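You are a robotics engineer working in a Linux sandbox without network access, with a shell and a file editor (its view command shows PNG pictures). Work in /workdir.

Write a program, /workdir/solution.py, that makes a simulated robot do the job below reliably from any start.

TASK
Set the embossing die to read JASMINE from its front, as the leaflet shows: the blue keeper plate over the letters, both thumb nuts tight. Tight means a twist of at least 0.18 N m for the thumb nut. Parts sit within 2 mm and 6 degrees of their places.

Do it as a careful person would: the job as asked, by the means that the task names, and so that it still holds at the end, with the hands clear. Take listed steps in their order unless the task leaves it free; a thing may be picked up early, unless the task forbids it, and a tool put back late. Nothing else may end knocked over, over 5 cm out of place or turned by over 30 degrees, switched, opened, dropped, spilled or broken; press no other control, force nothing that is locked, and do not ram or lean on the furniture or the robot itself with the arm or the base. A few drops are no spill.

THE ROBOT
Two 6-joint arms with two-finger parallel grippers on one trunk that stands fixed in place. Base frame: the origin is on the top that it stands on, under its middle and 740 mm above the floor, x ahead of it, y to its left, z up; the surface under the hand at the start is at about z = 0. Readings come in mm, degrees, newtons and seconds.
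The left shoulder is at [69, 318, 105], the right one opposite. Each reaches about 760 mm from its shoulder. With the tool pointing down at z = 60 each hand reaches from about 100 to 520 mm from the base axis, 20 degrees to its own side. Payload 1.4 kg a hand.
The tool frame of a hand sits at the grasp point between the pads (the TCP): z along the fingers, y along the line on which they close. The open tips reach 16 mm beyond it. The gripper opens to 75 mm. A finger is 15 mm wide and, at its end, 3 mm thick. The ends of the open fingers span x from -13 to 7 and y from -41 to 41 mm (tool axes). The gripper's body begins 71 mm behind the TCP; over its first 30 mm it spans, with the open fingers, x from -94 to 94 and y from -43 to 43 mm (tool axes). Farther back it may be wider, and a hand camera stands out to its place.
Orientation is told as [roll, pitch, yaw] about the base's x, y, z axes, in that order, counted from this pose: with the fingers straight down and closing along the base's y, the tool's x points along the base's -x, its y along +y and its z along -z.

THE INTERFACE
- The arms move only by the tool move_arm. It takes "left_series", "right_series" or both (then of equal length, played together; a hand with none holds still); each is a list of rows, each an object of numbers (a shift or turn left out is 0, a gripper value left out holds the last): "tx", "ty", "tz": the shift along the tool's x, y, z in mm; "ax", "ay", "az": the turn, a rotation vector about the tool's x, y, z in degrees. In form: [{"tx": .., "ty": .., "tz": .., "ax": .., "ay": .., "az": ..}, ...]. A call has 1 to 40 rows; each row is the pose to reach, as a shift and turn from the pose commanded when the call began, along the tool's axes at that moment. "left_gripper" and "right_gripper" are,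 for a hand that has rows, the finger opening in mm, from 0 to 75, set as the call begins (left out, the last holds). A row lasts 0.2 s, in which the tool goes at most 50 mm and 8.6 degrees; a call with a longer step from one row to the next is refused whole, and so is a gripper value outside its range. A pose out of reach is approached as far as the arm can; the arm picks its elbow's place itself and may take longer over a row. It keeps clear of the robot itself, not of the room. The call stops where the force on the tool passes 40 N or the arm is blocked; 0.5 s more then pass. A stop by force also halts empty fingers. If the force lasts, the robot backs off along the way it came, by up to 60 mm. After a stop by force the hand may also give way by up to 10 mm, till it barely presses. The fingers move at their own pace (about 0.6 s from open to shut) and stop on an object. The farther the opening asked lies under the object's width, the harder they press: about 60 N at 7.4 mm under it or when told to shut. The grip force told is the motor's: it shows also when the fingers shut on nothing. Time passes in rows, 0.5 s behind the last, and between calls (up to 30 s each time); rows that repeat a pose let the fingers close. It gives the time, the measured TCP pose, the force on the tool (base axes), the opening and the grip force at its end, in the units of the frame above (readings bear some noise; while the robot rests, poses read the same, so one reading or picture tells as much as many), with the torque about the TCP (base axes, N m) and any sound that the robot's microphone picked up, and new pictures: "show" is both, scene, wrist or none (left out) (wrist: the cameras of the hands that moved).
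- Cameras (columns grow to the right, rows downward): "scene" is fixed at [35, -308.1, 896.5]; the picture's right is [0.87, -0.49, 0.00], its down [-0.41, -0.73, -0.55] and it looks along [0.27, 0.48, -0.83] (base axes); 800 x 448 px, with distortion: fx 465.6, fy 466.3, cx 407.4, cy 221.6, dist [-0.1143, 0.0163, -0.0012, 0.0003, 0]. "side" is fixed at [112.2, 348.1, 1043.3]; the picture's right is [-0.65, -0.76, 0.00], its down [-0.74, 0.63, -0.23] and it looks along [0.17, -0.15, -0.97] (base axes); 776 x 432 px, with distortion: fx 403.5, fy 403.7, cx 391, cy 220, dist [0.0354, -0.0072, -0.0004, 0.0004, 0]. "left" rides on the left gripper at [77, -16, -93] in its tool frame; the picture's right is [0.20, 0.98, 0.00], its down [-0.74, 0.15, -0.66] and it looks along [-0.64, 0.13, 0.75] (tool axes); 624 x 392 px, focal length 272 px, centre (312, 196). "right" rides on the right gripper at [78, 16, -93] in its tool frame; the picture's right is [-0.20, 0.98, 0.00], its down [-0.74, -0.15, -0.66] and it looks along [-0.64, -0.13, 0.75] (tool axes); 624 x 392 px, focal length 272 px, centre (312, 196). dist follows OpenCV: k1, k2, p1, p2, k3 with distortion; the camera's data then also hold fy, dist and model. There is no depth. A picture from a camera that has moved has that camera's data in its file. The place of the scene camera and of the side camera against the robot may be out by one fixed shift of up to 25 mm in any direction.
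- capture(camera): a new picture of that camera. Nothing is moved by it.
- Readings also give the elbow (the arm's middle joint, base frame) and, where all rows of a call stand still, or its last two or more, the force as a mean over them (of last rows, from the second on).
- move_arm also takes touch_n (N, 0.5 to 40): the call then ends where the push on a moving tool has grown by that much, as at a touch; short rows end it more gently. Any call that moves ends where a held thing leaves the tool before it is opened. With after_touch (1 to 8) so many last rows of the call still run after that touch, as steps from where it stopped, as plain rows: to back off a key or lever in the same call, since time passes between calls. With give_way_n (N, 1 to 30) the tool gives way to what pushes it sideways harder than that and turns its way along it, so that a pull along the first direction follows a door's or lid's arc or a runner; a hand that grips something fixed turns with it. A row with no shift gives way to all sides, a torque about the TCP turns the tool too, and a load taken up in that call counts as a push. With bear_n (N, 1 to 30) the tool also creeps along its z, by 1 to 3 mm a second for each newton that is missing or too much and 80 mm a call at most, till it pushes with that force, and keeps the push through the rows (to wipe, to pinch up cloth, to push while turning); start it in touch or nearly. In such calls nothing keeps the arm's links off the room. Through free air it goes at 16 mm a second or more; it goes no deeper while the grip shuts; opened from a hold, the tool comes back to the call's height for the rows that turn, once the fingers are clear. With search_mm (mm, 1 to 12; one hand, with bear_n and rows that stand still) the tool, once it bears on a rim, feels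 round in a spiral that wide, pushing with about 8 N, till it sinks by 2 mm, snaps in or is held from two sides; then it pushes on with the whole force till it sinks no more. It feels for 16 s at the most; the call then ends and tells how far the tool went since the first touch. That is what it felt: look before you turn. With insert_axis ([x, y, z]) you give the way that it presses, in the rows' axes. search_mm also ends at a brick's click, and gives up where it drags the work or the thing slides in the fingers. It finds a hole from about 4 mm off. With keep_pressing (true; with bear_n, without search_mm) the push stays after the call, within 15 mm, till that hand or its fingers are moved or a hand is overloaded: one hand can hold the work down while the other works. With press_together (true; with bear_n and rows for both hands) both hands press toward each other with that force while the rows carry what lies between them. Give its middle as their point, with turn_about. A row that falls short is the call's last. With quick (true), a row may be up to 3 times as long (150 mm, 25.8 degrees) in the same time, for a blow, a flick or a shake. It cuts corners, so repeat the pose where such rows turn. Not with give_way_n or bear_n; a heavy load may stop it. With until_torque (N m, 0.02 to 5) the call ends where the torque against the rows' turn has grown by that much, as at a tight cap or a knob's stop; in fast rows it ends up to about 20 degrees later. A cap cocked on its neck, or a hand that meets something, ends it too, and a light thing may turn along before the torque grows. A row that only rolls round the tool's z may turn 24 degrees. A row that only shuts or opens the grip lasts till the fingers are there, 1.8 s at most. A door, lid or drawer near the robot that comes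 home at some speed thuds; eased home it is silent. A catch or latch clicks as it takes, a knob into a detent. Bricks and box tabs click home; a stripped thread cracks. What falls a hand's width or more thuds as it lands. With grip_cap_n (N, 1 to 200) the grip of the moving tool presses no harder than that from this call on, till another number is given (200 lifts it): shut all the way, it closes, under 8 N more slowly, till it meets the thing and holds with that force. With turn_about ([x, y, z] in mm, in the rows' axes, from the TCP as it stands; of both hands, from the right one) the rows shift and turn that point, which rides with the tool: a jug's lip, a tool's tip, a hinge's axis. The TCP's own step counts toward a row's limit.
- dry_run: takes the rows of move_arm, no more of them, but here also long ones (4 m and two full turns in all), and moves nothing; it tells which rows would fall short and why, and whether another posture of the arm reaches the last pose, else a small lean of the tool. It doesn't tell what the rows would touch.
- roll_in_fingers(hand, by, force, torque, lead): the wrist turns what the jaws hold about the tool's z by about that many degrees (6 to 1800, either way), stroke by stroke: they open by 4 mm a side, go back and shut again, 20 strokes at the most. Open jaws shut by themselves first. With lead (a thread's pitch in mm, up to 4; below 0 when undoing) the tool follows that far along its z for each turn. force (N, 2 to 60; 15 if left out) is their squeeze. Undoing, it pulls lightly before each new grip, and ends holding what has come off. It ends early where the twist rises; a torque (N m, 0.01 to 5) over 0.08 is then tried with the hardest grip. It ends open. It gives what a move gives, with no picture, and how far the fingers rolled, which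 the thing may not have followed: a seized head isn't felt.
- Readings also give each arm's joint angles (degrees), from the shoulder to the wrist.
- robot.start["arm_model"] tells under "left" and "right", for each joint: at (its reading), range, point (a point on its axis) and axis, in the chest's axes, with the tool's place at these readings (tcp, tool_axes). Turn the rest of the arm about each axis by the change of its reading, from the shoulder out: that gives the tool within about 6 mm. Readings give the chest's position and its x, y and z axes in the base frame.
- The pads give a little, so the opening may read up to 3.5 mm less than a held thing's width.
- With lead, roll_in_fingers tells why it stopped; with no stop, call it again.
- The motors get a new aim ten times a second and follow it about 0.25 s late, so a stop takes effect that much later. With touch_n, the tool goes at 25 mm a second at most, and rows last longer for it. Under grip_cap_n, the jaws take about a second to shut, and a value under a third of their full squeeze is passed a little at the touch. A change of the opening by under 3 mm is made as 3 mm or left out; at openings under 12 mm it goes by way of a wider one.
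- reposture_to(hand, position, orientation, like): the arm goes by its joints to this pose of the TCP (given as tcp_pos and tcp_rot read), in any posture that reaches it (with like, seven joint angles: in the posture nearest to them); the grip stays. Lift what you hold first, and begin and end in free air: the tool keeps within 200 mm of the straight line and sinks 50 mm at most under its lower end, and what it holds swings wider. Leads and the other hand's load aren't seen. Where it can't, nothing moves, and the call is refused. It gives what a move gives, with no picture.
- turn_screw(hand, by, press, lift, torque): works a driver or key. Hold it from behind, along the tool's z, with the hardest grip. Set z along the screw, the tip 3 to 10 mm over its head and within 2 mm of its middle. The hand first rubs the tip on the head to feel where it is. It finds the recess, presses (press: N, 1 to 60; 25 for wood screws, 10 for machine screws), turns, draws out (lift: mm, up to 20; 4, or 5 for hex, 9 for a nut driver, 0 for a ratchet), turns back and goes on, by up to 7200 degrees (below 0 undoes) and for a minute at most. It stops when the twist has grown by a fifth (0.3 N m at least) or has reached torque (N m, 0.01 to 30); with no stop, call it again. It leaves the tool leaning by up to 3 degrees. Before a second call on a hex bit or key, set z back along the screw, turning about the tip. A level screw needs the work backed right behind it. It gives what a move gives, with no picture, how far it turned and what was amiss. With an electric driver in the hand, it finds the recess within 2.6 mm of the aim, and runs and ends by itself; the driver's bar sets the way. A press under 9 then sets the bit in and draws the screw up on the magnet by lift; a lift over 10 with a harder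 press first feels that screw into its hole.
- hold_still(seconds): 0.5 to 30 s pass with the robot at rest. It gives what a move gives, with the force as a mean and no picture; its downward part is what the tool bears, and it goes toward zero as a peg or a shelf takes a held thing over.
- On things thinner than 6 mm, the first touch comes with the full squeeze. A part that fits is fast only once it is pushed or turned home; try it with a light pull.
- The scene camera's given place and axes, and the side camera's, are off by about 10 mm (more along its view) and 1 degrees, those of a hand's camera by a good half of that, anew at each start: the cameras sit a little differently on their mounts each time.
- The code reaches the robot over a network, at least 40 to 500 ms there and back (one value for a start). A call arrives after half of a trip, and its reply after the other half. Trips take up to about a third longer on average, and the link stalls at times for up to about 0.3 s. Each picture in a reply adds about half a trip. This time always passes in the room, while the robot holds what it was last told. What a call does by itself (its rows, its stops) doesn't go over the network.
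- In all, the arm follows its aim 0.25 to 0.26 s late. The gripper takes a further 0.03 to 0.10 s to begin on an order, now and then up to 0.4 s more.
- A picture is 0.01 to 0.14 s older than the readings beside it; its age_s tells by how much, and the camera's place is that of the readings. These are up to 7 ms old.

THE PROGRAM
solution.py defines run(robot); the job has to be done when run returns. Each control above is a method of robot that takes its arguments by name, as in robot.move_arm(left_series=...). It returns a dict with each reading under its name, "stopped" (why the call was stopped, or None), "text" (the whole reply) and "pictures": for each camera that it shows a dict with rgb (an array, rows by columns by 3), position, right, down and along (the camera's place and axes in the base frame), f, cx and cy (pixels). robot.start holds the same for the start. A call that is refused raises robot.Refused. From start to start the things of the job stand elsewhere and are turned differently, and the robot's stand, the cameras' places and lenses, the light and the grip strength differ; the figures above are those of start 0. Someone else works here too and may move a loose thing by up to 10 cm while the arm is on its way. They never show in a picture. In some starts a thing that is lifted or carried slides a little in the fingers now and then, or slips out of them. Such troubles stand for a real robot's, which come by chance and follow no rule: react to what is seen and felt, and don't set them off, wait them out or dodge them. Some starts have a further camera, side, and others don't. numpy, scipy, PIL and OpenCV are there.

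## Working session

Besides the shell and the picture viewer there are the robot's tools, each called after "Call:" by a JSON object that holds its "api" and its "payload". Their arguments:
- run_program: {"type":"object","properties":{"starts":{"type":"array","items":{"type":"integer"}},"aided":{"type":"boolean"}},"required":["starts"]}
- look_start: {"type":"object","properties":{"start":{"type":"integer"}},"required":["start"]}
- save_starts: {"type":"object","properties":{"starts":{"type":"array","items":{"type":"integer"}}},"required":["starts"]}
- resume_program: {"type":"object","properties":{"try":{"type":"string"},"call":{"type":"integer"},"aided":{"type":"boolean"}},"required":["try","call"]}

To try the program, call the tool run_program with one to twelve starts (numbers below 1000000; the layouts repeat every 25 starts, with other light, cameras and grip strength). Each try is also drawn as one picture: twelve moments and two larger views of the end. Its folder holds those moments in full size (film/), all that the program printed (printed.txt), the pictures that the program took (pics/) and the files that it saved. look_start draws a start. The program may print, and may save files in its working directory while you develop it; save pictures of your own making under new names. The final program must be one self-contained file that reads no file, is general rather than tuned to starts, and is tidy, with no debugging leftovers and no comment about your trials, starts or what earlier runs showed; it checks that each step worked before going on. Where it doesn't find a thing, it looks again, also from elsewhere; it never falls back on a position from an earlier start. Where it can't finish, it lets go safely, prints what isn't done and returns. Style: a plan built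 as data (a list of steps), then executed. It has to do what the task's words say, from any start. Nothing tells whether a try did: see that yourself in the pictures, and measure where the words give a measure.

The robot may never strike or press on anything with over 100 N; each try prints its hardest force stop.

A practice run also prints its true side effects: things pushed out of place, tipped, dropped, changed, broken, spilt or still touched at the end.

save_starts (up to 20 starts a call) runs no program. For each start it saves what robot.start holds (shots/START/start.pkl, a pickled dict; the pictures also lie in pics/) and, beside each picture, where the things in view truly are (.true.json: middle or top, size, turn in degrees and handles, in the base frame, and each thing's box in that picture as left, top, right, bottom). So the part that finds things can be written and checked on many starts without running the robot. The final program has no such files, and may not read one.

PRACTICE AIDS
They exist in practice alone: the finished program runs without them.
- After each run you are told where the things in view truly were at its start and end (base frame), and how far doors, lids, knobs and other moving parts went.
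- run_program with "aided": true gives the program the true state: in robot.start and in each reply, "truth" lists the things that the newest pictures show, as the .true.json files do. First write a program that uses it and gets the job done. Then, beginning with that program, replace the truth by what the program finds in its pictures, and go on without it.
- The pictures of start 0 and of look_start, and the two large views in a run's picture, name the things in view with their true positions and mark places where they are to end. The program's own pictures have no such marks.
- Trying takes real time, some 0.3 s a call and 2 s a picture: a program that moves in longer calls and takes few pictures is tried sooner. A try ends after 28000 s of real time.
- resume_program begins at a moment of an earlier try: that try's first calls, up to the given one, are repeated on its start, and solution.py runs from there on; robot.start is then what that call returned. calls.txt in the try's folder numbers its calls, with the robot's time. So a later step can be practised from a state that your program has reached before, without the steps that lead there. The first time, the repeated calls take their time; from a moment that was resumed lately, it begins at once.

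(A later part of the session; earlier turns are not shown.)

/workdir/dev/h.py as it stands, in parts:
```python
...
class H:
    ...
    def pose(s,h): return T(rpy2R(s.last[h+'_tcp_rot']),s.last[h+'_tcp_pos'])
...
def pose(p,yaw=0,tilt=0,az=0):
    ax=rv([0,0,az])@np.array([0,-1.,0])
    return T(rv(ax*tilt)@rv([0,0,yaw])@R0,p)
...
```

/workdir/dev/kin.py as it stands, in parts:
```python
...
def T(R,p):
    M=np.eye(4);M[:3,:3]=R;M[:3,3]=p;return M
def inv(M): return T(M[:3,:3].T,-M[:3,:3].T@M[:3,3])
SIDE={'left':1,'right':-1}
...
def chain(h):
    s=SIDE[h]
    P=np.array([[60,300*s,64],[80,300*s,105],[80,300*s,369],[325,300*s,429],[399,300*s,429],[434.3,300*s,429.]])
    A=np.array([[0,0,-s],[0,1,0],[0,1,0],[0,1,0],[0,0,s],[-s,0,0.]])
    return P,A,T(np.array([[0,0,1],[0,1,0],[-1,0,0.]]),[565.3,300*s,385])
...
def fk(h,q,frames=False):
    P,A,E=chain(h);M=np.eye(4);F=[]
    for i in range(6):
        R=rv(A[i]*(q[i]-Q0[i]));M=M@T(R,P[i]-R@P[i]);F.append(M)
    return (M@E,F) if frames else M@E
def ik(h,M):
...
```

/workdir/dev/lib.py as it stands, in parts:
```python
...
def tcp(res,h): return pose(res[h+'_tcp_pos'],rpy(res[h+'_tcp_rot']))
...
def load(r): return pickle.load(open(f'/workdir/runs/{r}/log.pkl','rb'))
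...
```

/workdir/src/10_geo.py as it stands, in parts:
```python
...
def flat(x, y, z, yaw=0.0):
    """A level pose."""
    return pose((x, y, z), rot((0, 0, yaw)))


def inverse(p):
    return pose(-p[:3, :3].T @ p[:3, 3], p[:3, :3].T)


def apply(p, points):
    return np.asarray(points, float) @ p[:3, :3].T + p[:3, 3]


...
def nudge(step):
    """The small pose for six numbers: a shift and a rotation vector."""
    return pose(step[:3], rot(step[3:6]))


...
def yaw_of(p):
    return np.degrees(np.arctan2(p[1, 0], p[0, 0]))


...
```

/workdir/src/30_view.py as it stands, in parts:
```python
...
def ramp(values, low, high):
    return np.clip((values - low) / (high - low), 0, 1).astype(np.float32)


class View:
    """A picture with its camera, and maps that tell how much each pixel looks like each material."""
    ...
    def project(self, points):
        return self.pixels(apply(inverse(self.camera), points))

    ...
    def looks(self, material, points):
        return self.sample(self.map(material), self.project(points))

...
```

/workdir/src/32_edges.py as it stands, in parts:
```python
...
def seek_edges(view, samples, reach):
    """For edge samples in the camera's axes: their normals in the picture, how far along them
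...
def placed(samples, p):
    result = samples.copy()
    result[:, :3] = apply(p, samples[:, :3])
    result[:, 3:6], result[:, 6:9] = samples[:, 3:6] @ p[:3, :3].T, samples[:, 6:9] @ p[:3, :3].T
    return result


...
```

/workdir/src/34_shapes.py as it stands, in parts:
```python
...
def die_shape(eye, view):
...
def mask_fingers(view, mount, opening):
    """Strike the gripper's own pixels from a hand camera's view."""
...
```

View /workdir/dev/m.png

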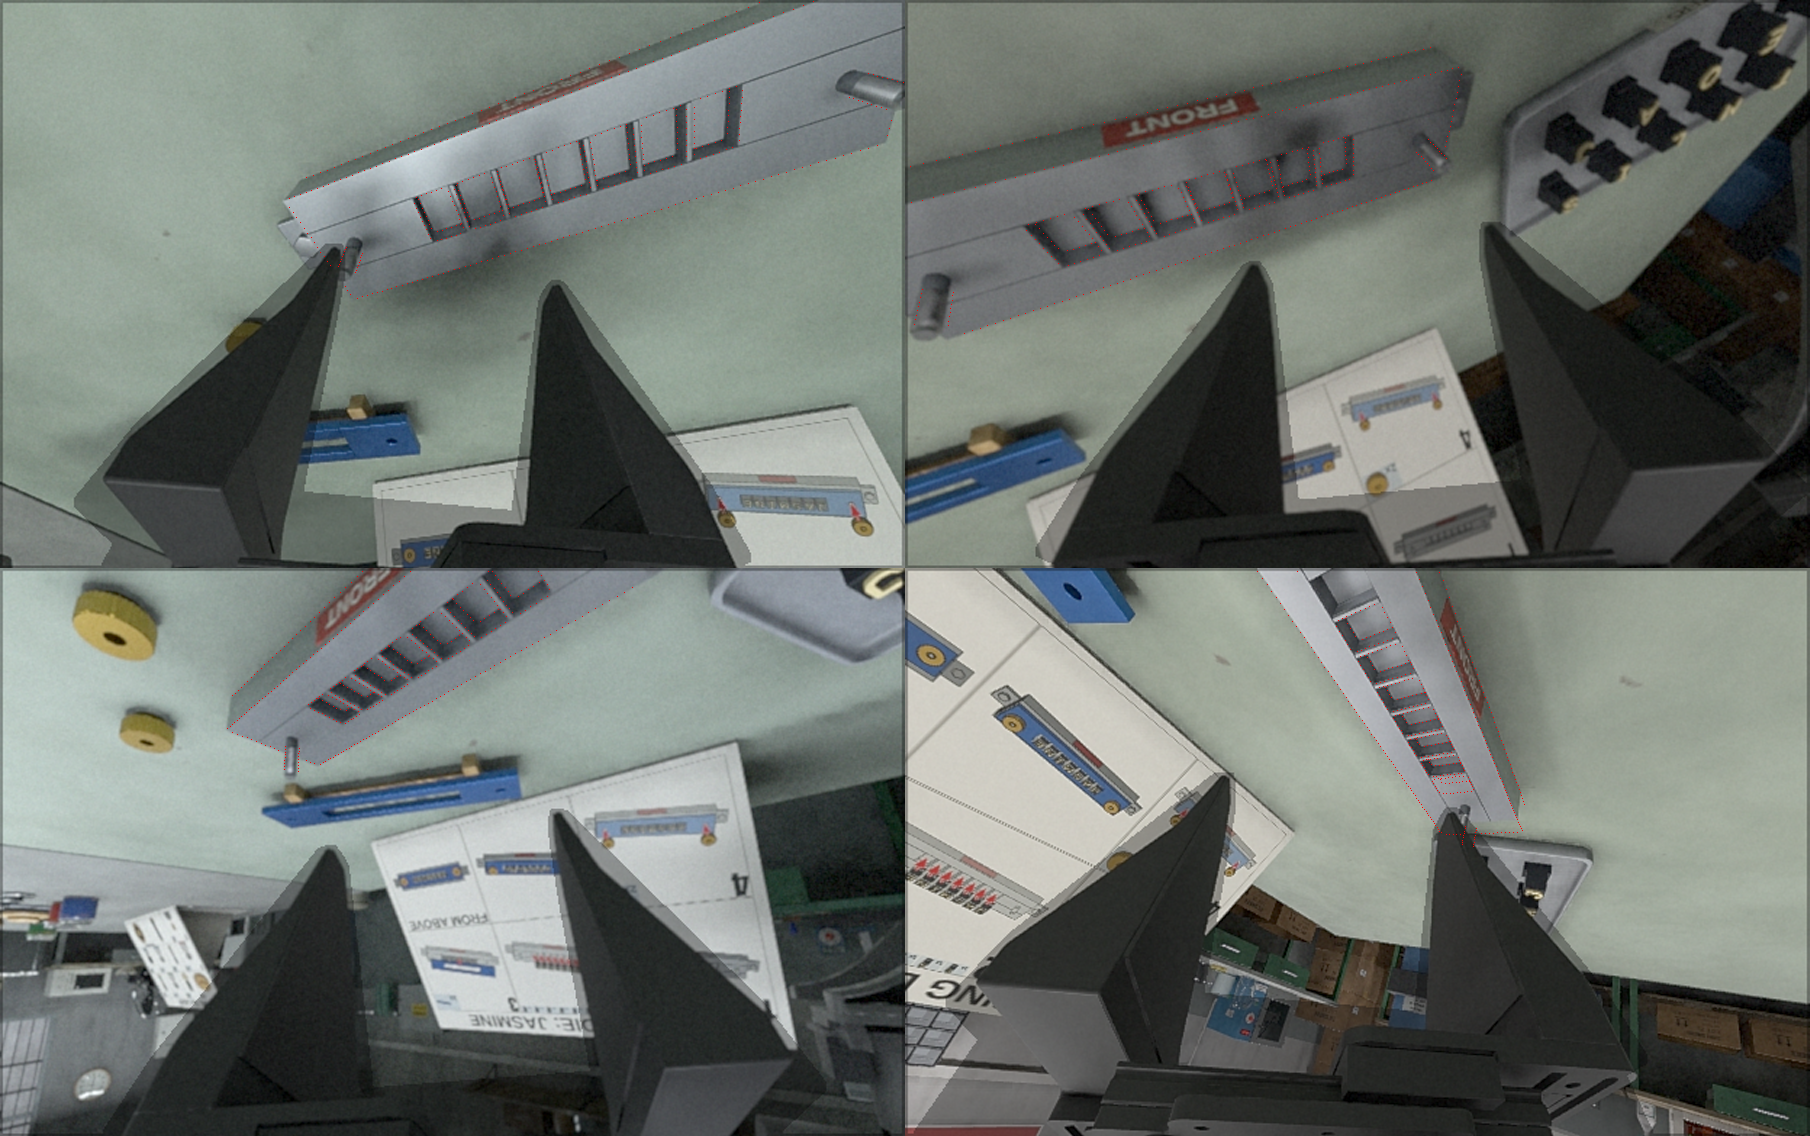

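```bash
cd /workdir/dev; cat > t5.py <<'E'
import lib
from lib import *
import kin
from scipy.optimize import least_squares
D=pickle.load(open('dies.pkl','rb'))
ref={0:flat(312,128,22,-90),7:flat(517,-51,22,0),6:flat(304,237,22,-135)}
good=[]
for s,h,l,m,P,sh,I in D:
    if (s,h)==(6,'right'):continue
    d=(inverse(ref[s])@P)[0,3];k=round(d/20)
    v=View(l['res']['pictures'][h],tcp(l['res'],h)@m);mask_fingers(v,m,75)
    f=fit([v],die_shape,P@pose((-20*k,0,0)),(15,15,15,4,4,4),(4,3,2,2))
    if f.share>.58:good.append((s,h,l,m,f,v))
print(len(good))
# offsets of edge groups
def groups(S):
    x,y,z=np.abs(S[:,0]),np.abs(S[:,1]),S[:,2];tx=np.abs(S[:,3])>.9;ty=np.abs(S[:,4])>.9;tz=np.abs(S[:,5])>.9
    sx,sy=np.sign(S[:,0]),np.sign(S[:,1]);O=0*x;pc=np.round(S[:,0]/20)*20;px=np.sign(S[:,0]-pc);inp=(x<70)&(y<13)
    G={'W':((y>30)&tx,[O,sy,O]),'L':((x>120)&ty,[sx,O,O]),'H':(z<-20,[O,O,O-1]),'a':(inp&ty,[px,O,O]),'b':(inp&tx,[O,sy,O]),'dp':(inp&(z<-5),[O,O,O-1]),
       'stud':(tz,[sx,O,O]),'sr':(tz,S[:,6:9].T),'abot':(inp&ty&(z<-5),[px,O,O]),'ztop':(inp&(z>-1)&ty,[O,O,O-1])}
    return list(G),[np.array(d).T*m[:,None] for m,d in G.values()]
for it in range(2):
  H=0;g=0
  for s,h,l,m,f,v in good:
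    S=die_shape(apply(inverse(f.pose),v.camera[:3,3]),v);S=S[v.looks('clear',apply(f.pose,S[:,:3]))>.99]
    at,n,d,pl=seek_edges(v,placed(S,inverse(v.camera)@f.pose),2.5);w=ramp(pl,.012,.06)/(1+(d/1.)**2)
    names,G=groups(S);P=S[:,:3]
    dirs=G+[np.tile(a,(len(P),1)) for a in np.eye(3)]+[np.cross(a,P)*np.pi/180 for a in np.eye(3)]
    J=np.stack([((v.project(apply(f.pose,P+.01*a))-at)*n).sum(1)*100 for a in dirs],1);K=len(G)
    A=J.T@(J*w[:,None]);b=J.T@(w*d);X=A[:K,K:]@np.linalg.inv(A[K:,K:]+1e-6*np.eye(6));H=H+A[:K,:K]-X@A[K:,:K];g=g+b[:K]-X@b[K:]
  print(dict(zip(names,np.round(np.linalg.solve(H,g),2).tolist())));break
pickle.dump([(s,h,l,m,f.pose,f.information) for s,h,l,m,f,v in good],open('dies2.pkl','wb'))
E
python3 t5.py
cat > t6.py <<'E'
from lib import *
import kin
from scipy.optimize import least_squares
D=pickle.load(open('dies2.pkl','rb'))
def torque(h,q):
    E,F=kin.fk(h,q,True);P,A,_=kin.chain(h);s=kin.SIDE[h]
    coms=[(1,(80,300*s,240),1.4),(2,(200,300*s,420),1.0),(3,(370,300*s,440),.45),(4,(410,300*s,429),.4),(5,(480,300*s,420),.7)]
    t=np.zeros(6)
    for k,c,m in coms:
        c=apply(F[k],c)
        for j in range(k+1): t[j]+=np.cross(c-apply(F[j],P[j]),[0,0,-9.81e-3*m])@(F[j][:3,:3]@A[j])
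    return t
for s in(0,7,6):
  for h in('left','right'):
    G=[d for d in D if d[:2]==(s,h)]
    if not G:continue
    Q=[kin.ik(h,tcp(d[2]['res'],h)) for d in G];Tq=[torque(h,q) for q in Q];E=[kin.ik(h,d[2]['cmd'])-q for d,q in zip(G,Q)]
    obs=[inverse(tcp(d[2]['res'],h))@d[4] for d in G]
    for name,use in(('off',(0,)),('off+tool',(0,1)),('off+sag',(0,2)),('off+tool+sag',(0,1,2)),('+gain',(0,1,2,3)),('+lash',(0,1,2,4)),('+base',(0,1,2,5))):
        def res(x,raw=False):
            die=flat(x[0],x[1],22,x[2]);p=[x[3+6*k:9+6*k]*(k in use) for k in range(6)];r=[]
            for q,t,e,o,d in zip(Q,Tq,E,obs,G):
                M=nudge(p[5]*[1,1,1,.1,.1,.1])@kin.fk(h,q+p[0]+p[2]*t+p[3]*(q-[30,30,70,60,90,0])/57+p[4]*np.tanh(e/.3))@nudge(p[1])
                at=pose(np.clip(apply(inverse(o),(0,0,0)),-80,80)*[1,0,0])
                r.append(gap(die@at,M@o@at))
            r=np.array(r)
            return r if raw else np.r_[(r/[.4,.4,.5,.25,.25,.15]).ravel(),x[3:9]/3,x[9:15]/[1.5,1.5,1.5,1,1,1],x[15:21]/[.1,.2,.3,1,1,1],x[21:27]/1,x[27:33]/.3,x[33:39]/5]
        P=G[0][4];r=least_squares(res,np.r_[P[:2,3],yaw_of(P),np.zeros(36)],loss='soft_l1')
        print(s,h,len(G),f'{name:13s}',res(r.x,True).std(0),*[np.round(r.x[3+6*k:9+6*k],1) for k in use])
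E
python3 t6.py
```

```text
67
{'W': -0.13, 'L': 1.08, 'H': 0.76, 'a': 0.24, 'b': 0.18, 'dp': 0.81, 'stud': 1.08, 'sr': -0.15, 'abot': -0.34, 'ztop': 0.4}
0 left 13 off           [0.98 1.42 1.47 0.53 1.03 0.27] [ 2.4 -0.6  1.5 -0.3 -0.9 -0.2]
0 left 13 off+tool      [0.77 1.22 1.42 0.56 0.98 0.26] [ 0.2 -0.4  1.8 -0.6 -1.  -0.1] [-0.9  0.5 -2.2  0.  -0.3 -0.1]
0 left 13 off+sag       [0.99 1.13 1.45 0.47 1.   0.26] [ 1.5 -3.3  1.7 -0.4 -0.9 -0.4] [ 0.   0.2  0.2 -0.1  1.3  0.1]
0 left 13 off+tool+sag  [0.75 0.95 1.43 0.48 0.93 0.24] [-1.9 -2.8  1.1 -0.2 -1.1 -0.2] [-0.6  0.5  0.2 -0.  -0.5 -0.1] [0.  0.2 0.3 0.1 2.  0.1]
0 left 13 +gain         [0.58 0.99 1.27 0.47 0.96 0.22] [-1.3 -2.3  1.1 -0.6 -1.1 -0.3] [-1.3  0.4 -0.5  0.  -0.5 -0.1] [-0.   0.1  0.5  0.7  0.   0.1] [ 0.4  0.7 -0.7  0.6 -1.  -0.1]
0 left 13 +lash         [0.74 0.54 1.34 0.47 0.95 0.2 ] [-1.3 -2.5  0.3 -0.4 -1.1  0.6] [-1.3  0.6 -0.6 -0.3 -0.4 -0.3] [-0.   0.2  0.4 -0.6  2.1  0. ] [-0.3 -0.  -0.1 -0.3 -0.  -0.2]
0 left 13 +base         [0.48 0.9  1.21 0.43 0.95 0.21] [-0.2 -1.7  0.5  0.3 -1.9  0.1] [-1.3  0.3 -0.9 -0.  -0.3 -0.1] [-0.   0.2  0.3 -0.1  1.8 -0. ] [ -0.    0.   -7.3   4.  -14.5   0.1]
0 right 13 off           [1.22 1.56 0.97 0.74 1.43 0.31] [-0.6  0.3  0.6 -1.6 -0.6 -1.2]
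0 right 13 off+tool      [0.77 1.09 0.87 0.64 1.45 0.35] [ 2.5  0.1  0.5 -0.9 -0.4 -0.2] [-0.6 -0.3  1.6  0.3 -0.8  0.1]
0 right 13 off+sag       [1.22 1.41 0.93 0.72 1.43 0.32] [-0.7  1.5 -1.5 -1.9 -0.7 -1.3] [-0.  -0.1  0.2  0.7 -2.   0.3]
0 right 13 off+tool+sag  [0.77 0.9  0.88 0.58 1.44 0.34] [ 1.9  0.5 -0.8 -1.2 -0.5 -0.7] [-0.5 -0.3  3.3  0.2 -0.7  0. ] [ 0.  -0.   0.1  1.1  0.2  0.8]
0 right 13 +gain         [0.77 0.55 0.93 0.58 1.4  0.28] [ 5.4 -0.7 -0.1 -2.1 -0.2 -0.2] [-0.5 -0.2  1.1  0.2 -0.8  0.1] [-0.   0.   0.3  0.9  0.2  0.2] [-1.  -0.6 -1.   0.1 -0.6 -0.2]
0 right 13 +lash         [0.79 0.81 0.88 0.58 1.47 0.32] [ 2.   0.8 -0.3 -1.4 -0.4 -0.5] [-0.9 -0.2  1.7  0.2 -0.7  0. ] [-0.  -0.   0.   1.   0.3  0.8] [-0.  -0.  -0.1  0.1  0.1  0. ]
0 right 13 +base         [0.69 0.76 0.88 0.57 1.41 0.34] [ 3.2 -1.4 -0.4 -0.  -0.6 -0.4] [-0.8 -0.5  0.4  0.2 -0.6  0.1] [-0.   0.1  0.1  0.7  0.3  0.6] [ -0.    0.  -10.7   0.8  -4.2   0.6]
7 left 13 off           [1.77 1.25 1.4  0.9  0.52 0.29] [ 1.8  0.9 -0.   1.8  2.4  1. ]
7 left 13 off+tool      [1.47 1.01 1.3  0.89 0.48 0.26] [ 0.8  1.5 -1.5  2.4  2.5  1. ] [-1.1  1.2  3.1 -0.2  0.4 -0.5]
7 left 13 off+sag       [1.73 1.35 1.01 0.86 0.56 0.28] [0.2 3.6 0.2 1.2 2.6 1.4] [ 0.  -0.2 -0.2  1.1 -1.   0.2]
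7 left 13 off+tool+sag  [1.46 1.1  0.88 0.71 0.48 0.24] [-0.3  3.1 -1.   1.6  2.2  1.6] [-0.9  0.9  8.7 -0.6  0.4 -0.5] [ 0.  -0.2 -0.2  2.4  1.   0.1]
7 left 13 +gain         [1.61 0.8  0.85 0.71 0.41 0.22] [-0.1  2.6 -1.   1.7  2.3  1.2] [-1.   0.4  7.1 -0.2  0.3 -0.3] [ 0.  -0.1 -0.1  1.4  0.3 -0.2] [-1.5 -1.2 -0.9 -0.9 -0.9 -0.2]
7 left 13 +lash         [1.61 0.58 0.59 0.76 0.42 0.19] [-0.5  2.9  0.4  1.1  2.3  1.9] [-0.9  0.4  5.6 -0.6  0.3 -0.3] [-0.  -0.1 -0.4  2.4  0.2 -0.2] [-0.3 -0.1 -0.   0.1 -0.4 -0.2]
7 left 13 +base         [1.48 1.07 0.92 0.7  0.48 0.23] [-0.3  3.  -1.   1.5  2.   1.7] [-0.7  1.   9.3 -0.5  0.4 -0.5] [ 0.  -0.2 -0.2  2.5  1.   0.1] [-0.   0.  -0.8  4.3  0.3  0.1]
7 right 14 off           [1.93 3.11 4.   1.1  0.7  0.26] [-2.8 -1.7  3.5 -6.4  0.2 -1.3]
7 right 14 off+tool      [1.98 1.01 3.96 0.8  0.61 0.21] [-0.5 -1.8  3.8 -6.1  0.7  0.1] [-1.4 -3.3 -1.3  0.7 -0.5  0.6]
7 right 14 off+sag       [1.84 3.14 3.47 1.06 0.53 0.32] [-0.8  3.2  6.2 -6.8  0.3 -0.6] [ 0.  -0.3 -1.1  2.8 -2.6  0.1]
7 right 14 off+tool+sag  [1.95 1.01 3.57 0.77 0.52 0.22] [-2.   1.6  5.7 -6.2  1.   0.8] [-1.4 -2.5  0.2  0.9 -0.6  0.6] [ 0.  -0.2 -0.8  2.2 -0.   0.1]
7 right 14 +gain         [1.88 0.95 3.2  0.7  0.46 0.2 ] [-2.5  2.7  5.  -4.3  0.9  0.8] [-1.3 -1.7  0.1  1.2 -0.6  0.5] [ 0.  -0.3 -0.8 -0.3  1.2 -0.1] [-0.3 -1.7 -2.1 -4.   0.4 -0.2]
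7 right 14 +lash         [1.21 0.6  2.92 0.74 0.5  0.24] [-0.1  1.9  2.5 -6.6  0.8  0.3] [-0.5 -1.7 -0.7  0.8 -0.5  0.5] [-0.  -0.3 -0.1  2.1  0.7  0.1] [-0.1  0.2 -0.1  0.2  0.2 -0.2]
7 right 14 +base         [1.95 1.02 3.47 0.76 0.5  0.2 ] [-1.6  2.5  4.6 -6.6  0.4  1.1] [-1.6 -2.9  0.6  0.9 -0.5  0.7] [-0.  -0.2 -0.6  2.1 -0.   0.3] [ 0.   0.   0.2 -4.7 -7.5 -0.4]
6 left 14 off           [1.92 1.22 1.74 1.15 1.43 0.37] [ 1.4 -0.9  0.9 -6.  -1.  -1.9]
6 left 14 off+tool      [1.12 0.98 1.68 1.07 1.48 0.36] [-3.  -1.4  2.5 -7.4 -1.  -1.8] [-2.4  1.  -5.1  0.   0.3 -0.1]
6 left 14 off+sag       [1.19 0.93 1.66 0.98 1.4  0.35] [-1.5 -3.5  5.5 -6.  -1.  -2. ] [ 0.   0.2 -0.6  1.6  2.3  0. ]
6 left 14 off+tool+sag  [0.78 0.74 1.61 0.94 1.41 0.34] [-1.5 -3.6  4.  -5.8 -1.2 -1.9] [-1.2  0.4  1.1 -0.2 -0.1  0. ] [ 0.   0.2 -0.4  1.5  3.2  0. ]
6 left 14 +gain         [0.67 0.74 1.63 0.92 1.45 0.31] [-2.1 -1.6  2.7 -5.8 -1.2 -1.8] [-1.2  0.4  1.1 -0.2 -0.2  0. ] [ 0.   0.  -0.2  1.2  1.7 -0. ] [-0.7  0.6 -0.5 -0.1 -1.  -0.1]
6 left 14 +lash         [0.72 0.66 1.34 0.91 1.45 0.27] [-1.8 -3.   2.6 -6.  -1.3 -2.1] [-1.4  0.8  0.3 -0.1 -0.2 -0. ] [-0.   0.2 -0.2  1.1  2.9 -0. ] [-0.2 -0.2 -0.2 -0.2 -0.1 -0.1]
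6 left 14 +base         [0.72 0.74 1.57 0.97 1.42 0.32] [-1.5 -2.8  3.  -5.5 -1.4 -1.9] [-1.4  0.5  1.1 -0.1 -0.   0. ] [-0.   0.2 -0.3  1.3  3.3 -0. ] [ 0.  -0.  -2.8  1.5 -6.1  0.4]
```

```bash
cd /workdir; ls; wc -l src/* dev/*.py; cat src/10_geo.py
```

```text
dev
pics
runs
shots
solution.py
src
start0
   79 src/10_geo.py
  136 src/30_view.py
  129 src/32_edges.py
   87 src/34_shapes.py
    9 dev/crop.py
   22 dev/d0.py
   15 dev/d1.py
   18 dev/fing.py
   77 dev/fing2.py
   52 dev/h.py
   25 dev/k0.py
   60 dev/kin.py
   31 dev/lib.py
    6 dev/mont.py
    9 dev/ov.py
   15 dev/t1.py
    9 dev/t2.py
   28 dev/t3.py
    8 dev/t4.py
   32 dev/t5.py
   29 dev/t6.py
   36 dev/v0.py
  912 total
import cv2
import numpy as np
from scipy.spatial.transform import Rotation

# ---------------------------------------------------------------- poses (mm, degrees, 4 x 4 matrices)

UP = np.array([0.0, 0.0, 1.0])
TOOL_DOWN = np.diag([-1.0, 1.0, -1.0])


def rot(vector):
    return Rotation.from_rotvec(np.radians(np.asarray(vector, float))).as_matrix()


def rot_vector(matrix):
    return np.degrees(Rotation.from_matrix(matrix[:3, :3]).as_rotvec())


def pose(position=(0, 0, 0), axes=None):
    result = np.eye(4)
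    result[:3, 3] = position
    if axes is not None:
        result[:3, :3] = axes
    return result


def flat(x, y, z, yaw=0.0):
    """A level pose."""
    return pose((x, y, z), rot((0, 0, yaw)))


def inverse(p):
    return pose(-p[:3, :3].T @ p[:3, 3], p[:3, :3].T)


def apply(p, points):
    return np.asarray(points, float) @ p[:3, :3].T + p[:3, 3]


def shifted(p, shift):
    """The pose moved along the base's axes."""
    return pose(p[:3, 3] + np.asarray(shift, float), p[:3, :3])


def nudge(step):
    """The small pose for six numbers: a shift and a rotation vector."""
    return pose(step[:3], rot(step[3:6]))


def gap(a, b):
    """Shift and turn, along the base's axes, that lead from pose a to pose b."""
    return np.r_[b[:3, 3] - a[:3, 3], rot_vector(b[:3, :3] @ a[:3, :3].T)]


def moved(p, step):
    """The pose after a shift and a turn about its own origin, both along the base's axes."""
    return pose(p[:3, 3] + step[:3], rot(step[3:6]) @ p[:3, :3])


def yaw_of(p):
    return np.degrees(np.arctan2(p[1, 0], p[0, 0]))


def lean_of(p):
    return np.degrees(np.arccos(np.clip(p[2, 2], -1, 1)))


def wrap(angle, period=360.0):
    return (angle + period / 2) % period - period / 2


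def norm(vector):
    return float(np.linalg.norm(vector))


def grid(xs, ys, z):
    return np.array([(x, y, z) for x in xs for y in ys], float)
```

```bash
cd /workdir; cat src/30_view.py src/32_edges.py
```

```text
# ---------------------------------------------------------------- pictures

def ramp(values, low, high):
    return np.clip((values - low) / (high - low), 0, 1).astype(np.float32)


class View:
    """A picture with its camera, and maps that tell how much each pixel looks like each material."""

    def __init__(self, picture, camera=None):
        self.rgb = np.asarray(picture["rgb"], np.float32)
        self.focal = np.array([picture["f"], picture.get("fy", picture["f"])], float)
        self.centre = np.array([picture["cx"], picture["cy"]], float) - 0.5
        self.dist = np.resize(np.r_[np.ravel(picture.get("dist", [])), np.zeros(5)], 5)
        told = pose(picture["position"], np.array([picture[k] for k in ("right", "down", "along")]).T)
        self.camera = told if camera is None else camera
        self.clear = np.ones(self.rgb.shape[:2], np.float32)
        self.soft = cv2.GaussianBlur(self.rgb, (0, 0), 0.7)
        self.maps = {}

    def pixels(self, points):
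        """Pixels of points that are given in the camera's own axes."""
        depth = np.maximum(points[..., 2], 1e-3)
        x, y = points[..., 0] / depth, points[..., 1] / depth
        if self.dist.any():
            k1, k2, p1, p2, k3 = self.dist
            r = np.minimum(x * x + y * y, 2.0)
            gain = 1 + r * (k1 + r * (k2 + r * k3))
            x, y = x * gain + 2 * p1 * x * y + p2 * (r + 2 * x * x), y * gain + p1 * (r + 2 * y * y) + 2 * p2 * x * y
        return np.clip(np.stack([x, y], -1) * self.focal + self.centre, -1e4, 1e4)

    def project(self, points):
        return self.pixels(apply(inverse(self.camera), points))

    def on_level(self, pixel, z):
        """Where the ray of a hand camera's pixel meets the level z."""
        ray = self.camera[:3, :3] @ np.r_[(np.asarray(pixel) - self.centre) / self.focal, 1.0]
        return self.camera[:3, 3] + ray * (z - self.camera[2, 3]) / min(ray[2], -1e-3)

    @staticmethod
    def sample(image, pixels):
        pixels = np.asarray(pixels, np.float32)
        table = pixels if pixels.ndim == 3 else pixels.reshape(1, -1, 2)
        values = cv2.remap(image, table, None, cv2.INTER_LINEAR)
        return values if pixels.ndim == 3 else values[0]

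    def looks(self, material, points):
        return self.sample(self.map(material), self.project(points))

    def map(self, material):
        if not self.maps:
            self.sort_colours()
        return self.clear if material == "clear" else self.maps[material]

    def sort_colours(self):
        """Colours count against that of the green top, which cancels the camera's cast."""
        log = cv2.GaussianBlur(np.log(self.soft + 10), (0, 0), 0.6)
        red, blue, light = log[..., 0] - log[..., 1], log[..., 2] - log[..., 1], log[..., 1]
        green = -(red + blue) / 2
        lit = (light > np.percentile(light, 35)) & (np.abs(red - blue) < 0.25) & (green < 0.2)
        top = lit & (green > np.percentile(green[lit], 90) - 0.035)
        red, blue, light = red - np.median(red[top]), blue - np.median(blue[top]), light - np.median(light[top])
        table = 1 - ramp(np.hypot(red, blue), 0.045, 0.11)
        plain = (1 - table) * (1 - ramp(np.hypot(red - 0.09, blue - 0.12), 0.14, 0.25))
        maps = {"table": table,
                "grey": plain * ramp(blue - red, -0.04, 0.0) * ramp(light, -1.25, -0.85),
                "paper": plain * ramp(red - blue, -0.03, 0.02) * ramp(light, -0.6, -0.25),
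                "blue": ramp(blue - red, 0.35, 0.7),
                "brass": ramp(-blue, 0.3, 0.6) * (1 - ramp(red + 0.45 * blue, 0.1, 0.25)) * ramp(red, 0.0, 0.1),
                "red": ramp(red + np.minimum(blue, 0), 0.2, 0.45),
                "dark": 1 - ramp(light, -1.15, -0.6),
                "ink": ramp(red - blue, 0.06, 0.2) * ramp(light, -1.0, -0.3),
                "light": light}
        self.maps = {name: (values * self.clear).astype(np.float32) for name, values in maps.items()}


def search(view, pattern, centre, span, step, yaws, count=1, apart=40.0):
    """The best level places [(score, x, y, yaw)] of a pattern: a list of (material, weight, points at one height)."""
    reach = int(max(np.linalg.norm(points[:, :2], axis=1).max() for _, _, points in pattern) / step) + 2
    half = np.ceil(np.broadcast_to(span, 2) / step).astype(int)
    xs, ys = (centre[k] + step * np.arange(-half[k] - reach, half[k] + reach + 1) for k in (0, 1))
    cells = np.stack(np.meshgrid(xs, ys, [0.0], indexing="ij"), -1)[:, :, 0]
    layers = [view.looks(material, cells + points[0, 2] * UP) for material, _, points in pattern]
    best = np.full(tuple(2 * half + 1), -np.inf)
    best_yaw = np.zeros_like(best)
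    for yaw in yaws:
        score = 0
        for layer, (_, weight, points) in zip(layers, pattern):
            kernel = np.zeros((2 * reach + 1,) * 2, np.float32)
            at = np.rint(points @ rot((0, 0, yaw)).T / step).astype(int) + reach
            np.add.at(kernel, (at[:, 0], at[:, 1]), weight / len(points))
            score = score + cv2.matchTemplate(layer, kernel, cv2.TM_CCORR)
        best_yaw[score > best] = yaw
        best = np.maximum(best, score)
    xs, ys = xs[reach:-reach], ys[reach:-reach]
    found = []
    for _ in range(count):
        i, j = np.unravel_index(np.argmax(best), best.shape)
        found.append((float(best[i, j]), xs[i], ys[j], best_yaw[i, j]))
        best[np.hypot(xs[:, None] - xs[i], ys[None] - ys[j]) < apart] = -np.inf
    return found


def patch(half_x, half_y, z, hole=(0, 0), step=3.0):
    """Points that fill a level rectangle, but for one in its middle."""
    points = grid(*(np.linspace(-h, h, int(2 * h / step) + 1) if h else [0] for h in (half_x, half_y)), z)
    return points[(np.abs(points[:, 0]) >= hole[0]) | (np.abs(points[:, 1]) >= hole[1])]


def ring(inner, outer, z):
    points = patch(outer, outer, z, step=1.5)
    radius = np.linalg.norm(points[:, :2], axis=1)
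    return points[(radius >= inner) & (radius <= outer)]


def leaflet_line(z, x0, x1):
    """Points across the leaning leaflet at one height, on both sides of its middle."""
    xs = np.arange(x0, x1, 6.0)
    return grid(np.r_[-xs, xs], [(z - 133) * 0.49], z)


PATTERNS = {
    "die": [("grey", 0.6, patch(122, 29, 22)), ("grey", 0.1, patch(138, 10, 5, hole=(128, 99))),
            ("table", 0.35, patch(120, 56, 10, hole=(999, 40))), ("table", 0.15, patch(168, 40, 10, hole=(150, 99))),
            ("table", -0.5, patch(122, 29, 22)), ("grey", -0.2, patch(120, 50, 10, hole=(999, 38)))],
    "tray": [("grey", 0.45, patch(136, 64, 10)), ("table", -0.5, patch(136, 64, 10)),
             ("table", 0.55, patch(160, 87, 7, hole=(146, 73))), ("dark", 0.2, patch(105, 40, 20))],
    "plate": [("blue", 0.8, patch(122, 22, 22, hole=(74, 12))), ("blue", -0.3, patch(66, 4, 20)),
              ("blue", -0.6, patch(142, 44, 20, hole=(130, 31))), ("table", 0.2, patch(142, 48, 10, hole=(132, 36)))],
    "nut": [("brass", 0.7, ring(4, 12, 14)), ("brass", -0.7, ring(24, 32, 10)), ("table", 0.3, ring(24, 36, 10))],
    "leaflet": [("paper", 0.2, leaflet_line(z, 0, 205)) for z in (8, 70, 135, 200, 259)]
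               + [("paper", -0.1, leaflet_line(z, 218, 250)) for z in (40, 135, 230)]
               + [("paper", -0.25, leaflet_line(282, 0, 205)), ("table", 0.25, leaflet_line(-14, 0, 205))],
}


# ---------------------------------------------------------------- fitting a shape's edges to a picture

LIGHT, GREEN, BLUE, BRASS, ANY = range(5)
CUES = np.array([[0.3, 0.45, 0.25], [-0.6, 1.7, -1.1], [-1.0, 0.0, 1.0], [0.75, 0.15, -0.9], [0.3, 0.45, 0.25]])


def edge(a, b, side, cue=LIGHT, step=2.5, weight=1.0):
    """Samples of a straight edge: point, tangent, the way in which the cue rises, cue and weight."""
    a, b = np.array(a, float), np.array(b, float)
    length = norm(b - a)
    count = max(1, int((length - 1.5) / step))
    samples = np.tile([*(a + b) / 2, *(b - a) / length, *side, cue, weight], (count, 1))
    samples[:, :3] += (np.arange(count) - (count - 1) / 2)[:, None] * step * samples[:, 3:6]
    return samples


def rectangle(x0, x1, y0, y1, z, outward, cue=LIGHT, step=2.5, weight=1.0):
    """The four edges of a level rectangle; the cue rises outward (1) or inward (-1)."""
    corners = [(x0, y0, z), (x1, y0, z), (x1, y1, z), (x0, y1, z)]
    sides = outward * np.array([(0, -1, 0), (1, 0, 0), (0, 1, 0), (-1, 0, 0)])
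    return np.vstack([edge(corners[k], corners[(k + 1) % 4], sides[k], cue, step, weight) for k in range(4)])


def circle(x, radius, z, outward, cue, count=24, weight=1.0):
    angles = np.arange(count) * 2 * np.pi / count
    return np.array([[x + radius * c, radius * s, z, -s, c, 0, outward * c, outward * s, 0, cue, weight]
                     for c, s in zip(np.cos(angles), np.sin(angles))])


def flanks(x, radius, z0, z1, eye, outward, cue, step=2.0, weight=1.0):
    """The two outlines of an upright cylinder, seen from eye."""
    toward = np.arctan2(eye[1], eye[0] - x)
    spread = np.arccos(min(1.0, radius / max(np.hypot(eye[1], eye[0] - x), 1e-6)))
    ways = [np.array([np.cos(toward + s * spread), np.sin(toward + s * spread), 0]) for s in (-1, 1)]
    return np.vstack([edge(radius * w + (x, 0, z0), radius * w + (x, 0, z1), outward * w, cue, step, weight)
                      for w in ways])


def behind_boxes(points, eye, boxes, margin=-0.05):
    """Which points are hidden from the eye by boxes (x0, x1, y0, y1, z0, z1)."""
    boxes = np.asarray(boxes, float).reshape(-1, 3, 2)
    rays = eye - points
    rays = np.where(np.abs(rays) < 1e-9, 1e-9, rays)[:, None]
    a, b = (boxes[:, :, 0] - margin - points[:, None]) / rays, (boxes[:, :, 1] + margin - points[:, None]) / rays
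    enter, leave = np.minimum(a, b).max(-1), np.maximum(a, b).min(-1)
    return ((enter < leave) & (leave > 0) & (enter < 1)).any(1)


def seek_edges(view, samples, reach):
    """For edge samples in the camera's axes: their normals in the picture, how far along them
    the edge truly lies, and how plain it is."""
    at = view.pixels(samples[:, :3])
    along = view.pixels(samples[:, :3] + 0.1 * samples[:, 3:6]) - at
    along /= np.linalg.norm(along, axis=1, keepdims=True) + 1e-12
    normals = along[:, ::-1] * (1, -1)
    rising = ((view.pixels(samples[:, :3] + 0.1 * samples[:, 6:9]) - at) * normals).sum(1)
    normals *= np.where(rising < 0, -1, 1)[:, None]
    offsets = np.arange(-int(2 * reach) - 2, int(2 * reach) + 3) / 2
    lines = at[:, None] + offsets[None, :, None] * normals[:, None]
    colours = sum(view.sample(view.soft, lines + shift * along[:, None]) for shift in (-1.5, -0.5, 0.5, 1.5)) / 4
    cues = samples[:, 9].astype(int)
    profiles = (colours * CUES[cues][:, None]).sum(-1)
    slopes = (profiles[:, 2:] - profiles[:, :-2]) / (colours.mean((1, 2))[:, None] + 25)
    slopes[cues == ANY] = np.abs(slopes[cues == ANY])
    offsets = offsets[2:-2]
    before, middle, after = slopes[:, :-2], slopes[:, 1:-1], slopes[:, 2:]
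    peaks = np.where((middle >= before) & (middle > after), np.maximum(middle, 0), 0)
    pick = np.argmax(np.sqrt(peaks) * np.exp(-0.5 * (offsets / reach) ** 2), 1)
    rows = np.arange(len(pick))
    a, b, c = before[rows, pick], middle[rows, pick], after[rows, pick]
    distance = offsets[pick] + 0.25 * np.clip((a - c) / np.minimum(a - 2 * b + c, -1e-9), -1, 1)
    return at, normals, distance, peaks[rows, pick]


def placed(samples, p):
    result = samples.copy()
    result[:, :3] = apply(p, samples[:, :3])
    result[:, 3:6], result[:, 6:9] = samples[:, 3:6] @ p[:3, :3].T, samples[:, 6:9] @ p[:3, :3].T
    return result


class Fit:
    """A fitted pose with its information matrix (shift and turn about its origin, base axes),
    the share of edge samples that agree, and their number."""

    def __init__(self, where, information, share, count):
        self.pose, self.information, self.share, self.count = where, information, share, count


def fit(views, shape, guess, spread, reaches=(7, 5, 3.5, 2.5, 2), hidden=None, noise=0.5):
    """Move a shape from its guessed pose onto its edges in the views. shape(eye, view) gives the edge samples
    seen from eye, spread tells how far off the guess may be, hidden(points, eye) what other things hide."""
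    prior = np.diag(1 / np.asarray(spread, float) ** 2) if np.ndim(spread) == 1 else spread
    where, information, agree = guess, np.zeros((6, 6)), np.zeros(0)
    for reach in reaches:
        found = []
        for view in views:
            eye = view.camera[:3, 3]
            samples = shape(apply(inverse(where), eye), view)
            points = apply(where, samples[:, :3])
            keep = view.looks("clear", points) > 0.99
            if hidden is not None:
                keep &= ~hidden(points, eye)
            if keep.sum() > 3:
                samples = samples[keep]
                at, normals, distance, plain = seek_edges(view, placed(samples, inverse(view.camera) @ where), reach)
                weights = samples[:, 10] * ramp(plain, 0.012, 0.06)
                found.append((view, samples[:, :3], at + normals * distance[:, None], normals, weights))
        if not found:
            break
        normals, weights = np.vstack([f[3] for f in found]), np.concatenate([f[4] for f in found])
        for _ in range(4):
            misses, slopes = [], []
            for view, points, targets, across, _ in found:
                points = apply(where, points)
                at = view.project(points)
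                misses.append(((targets - at) * across).sum(1))
                slope = np.stack([((view.project(points + 0.01 * axis) - at) * across).sum(1) * 100
                                  for axis in np.eye(3)], 1)
                slopes.append(np.c_[slope, np.radians(np.cross(points - where[:3, 3], slope))])
            misses, slopes = np.concatenate(misses), np.vstack(slopes)
            trust = weights / (1 + (misses / (0.1 + 0.22 * reach)) ** 2) ** 1.5 / noise ** 2
            information = slopes.T @ (slopes * trust[:, None])
            step = np.linalg.solve(information + prior, slopes.T @ (trust * misses) + prior @ gap(where, guess))
            where = moved(where, step)
        agree = (np.abs(misses) < 0.8) & (weights > 0.1)
    return Fit(where, information, float(agree.mean()) if len(agree) else 0.0, int(agree.sum()))
```

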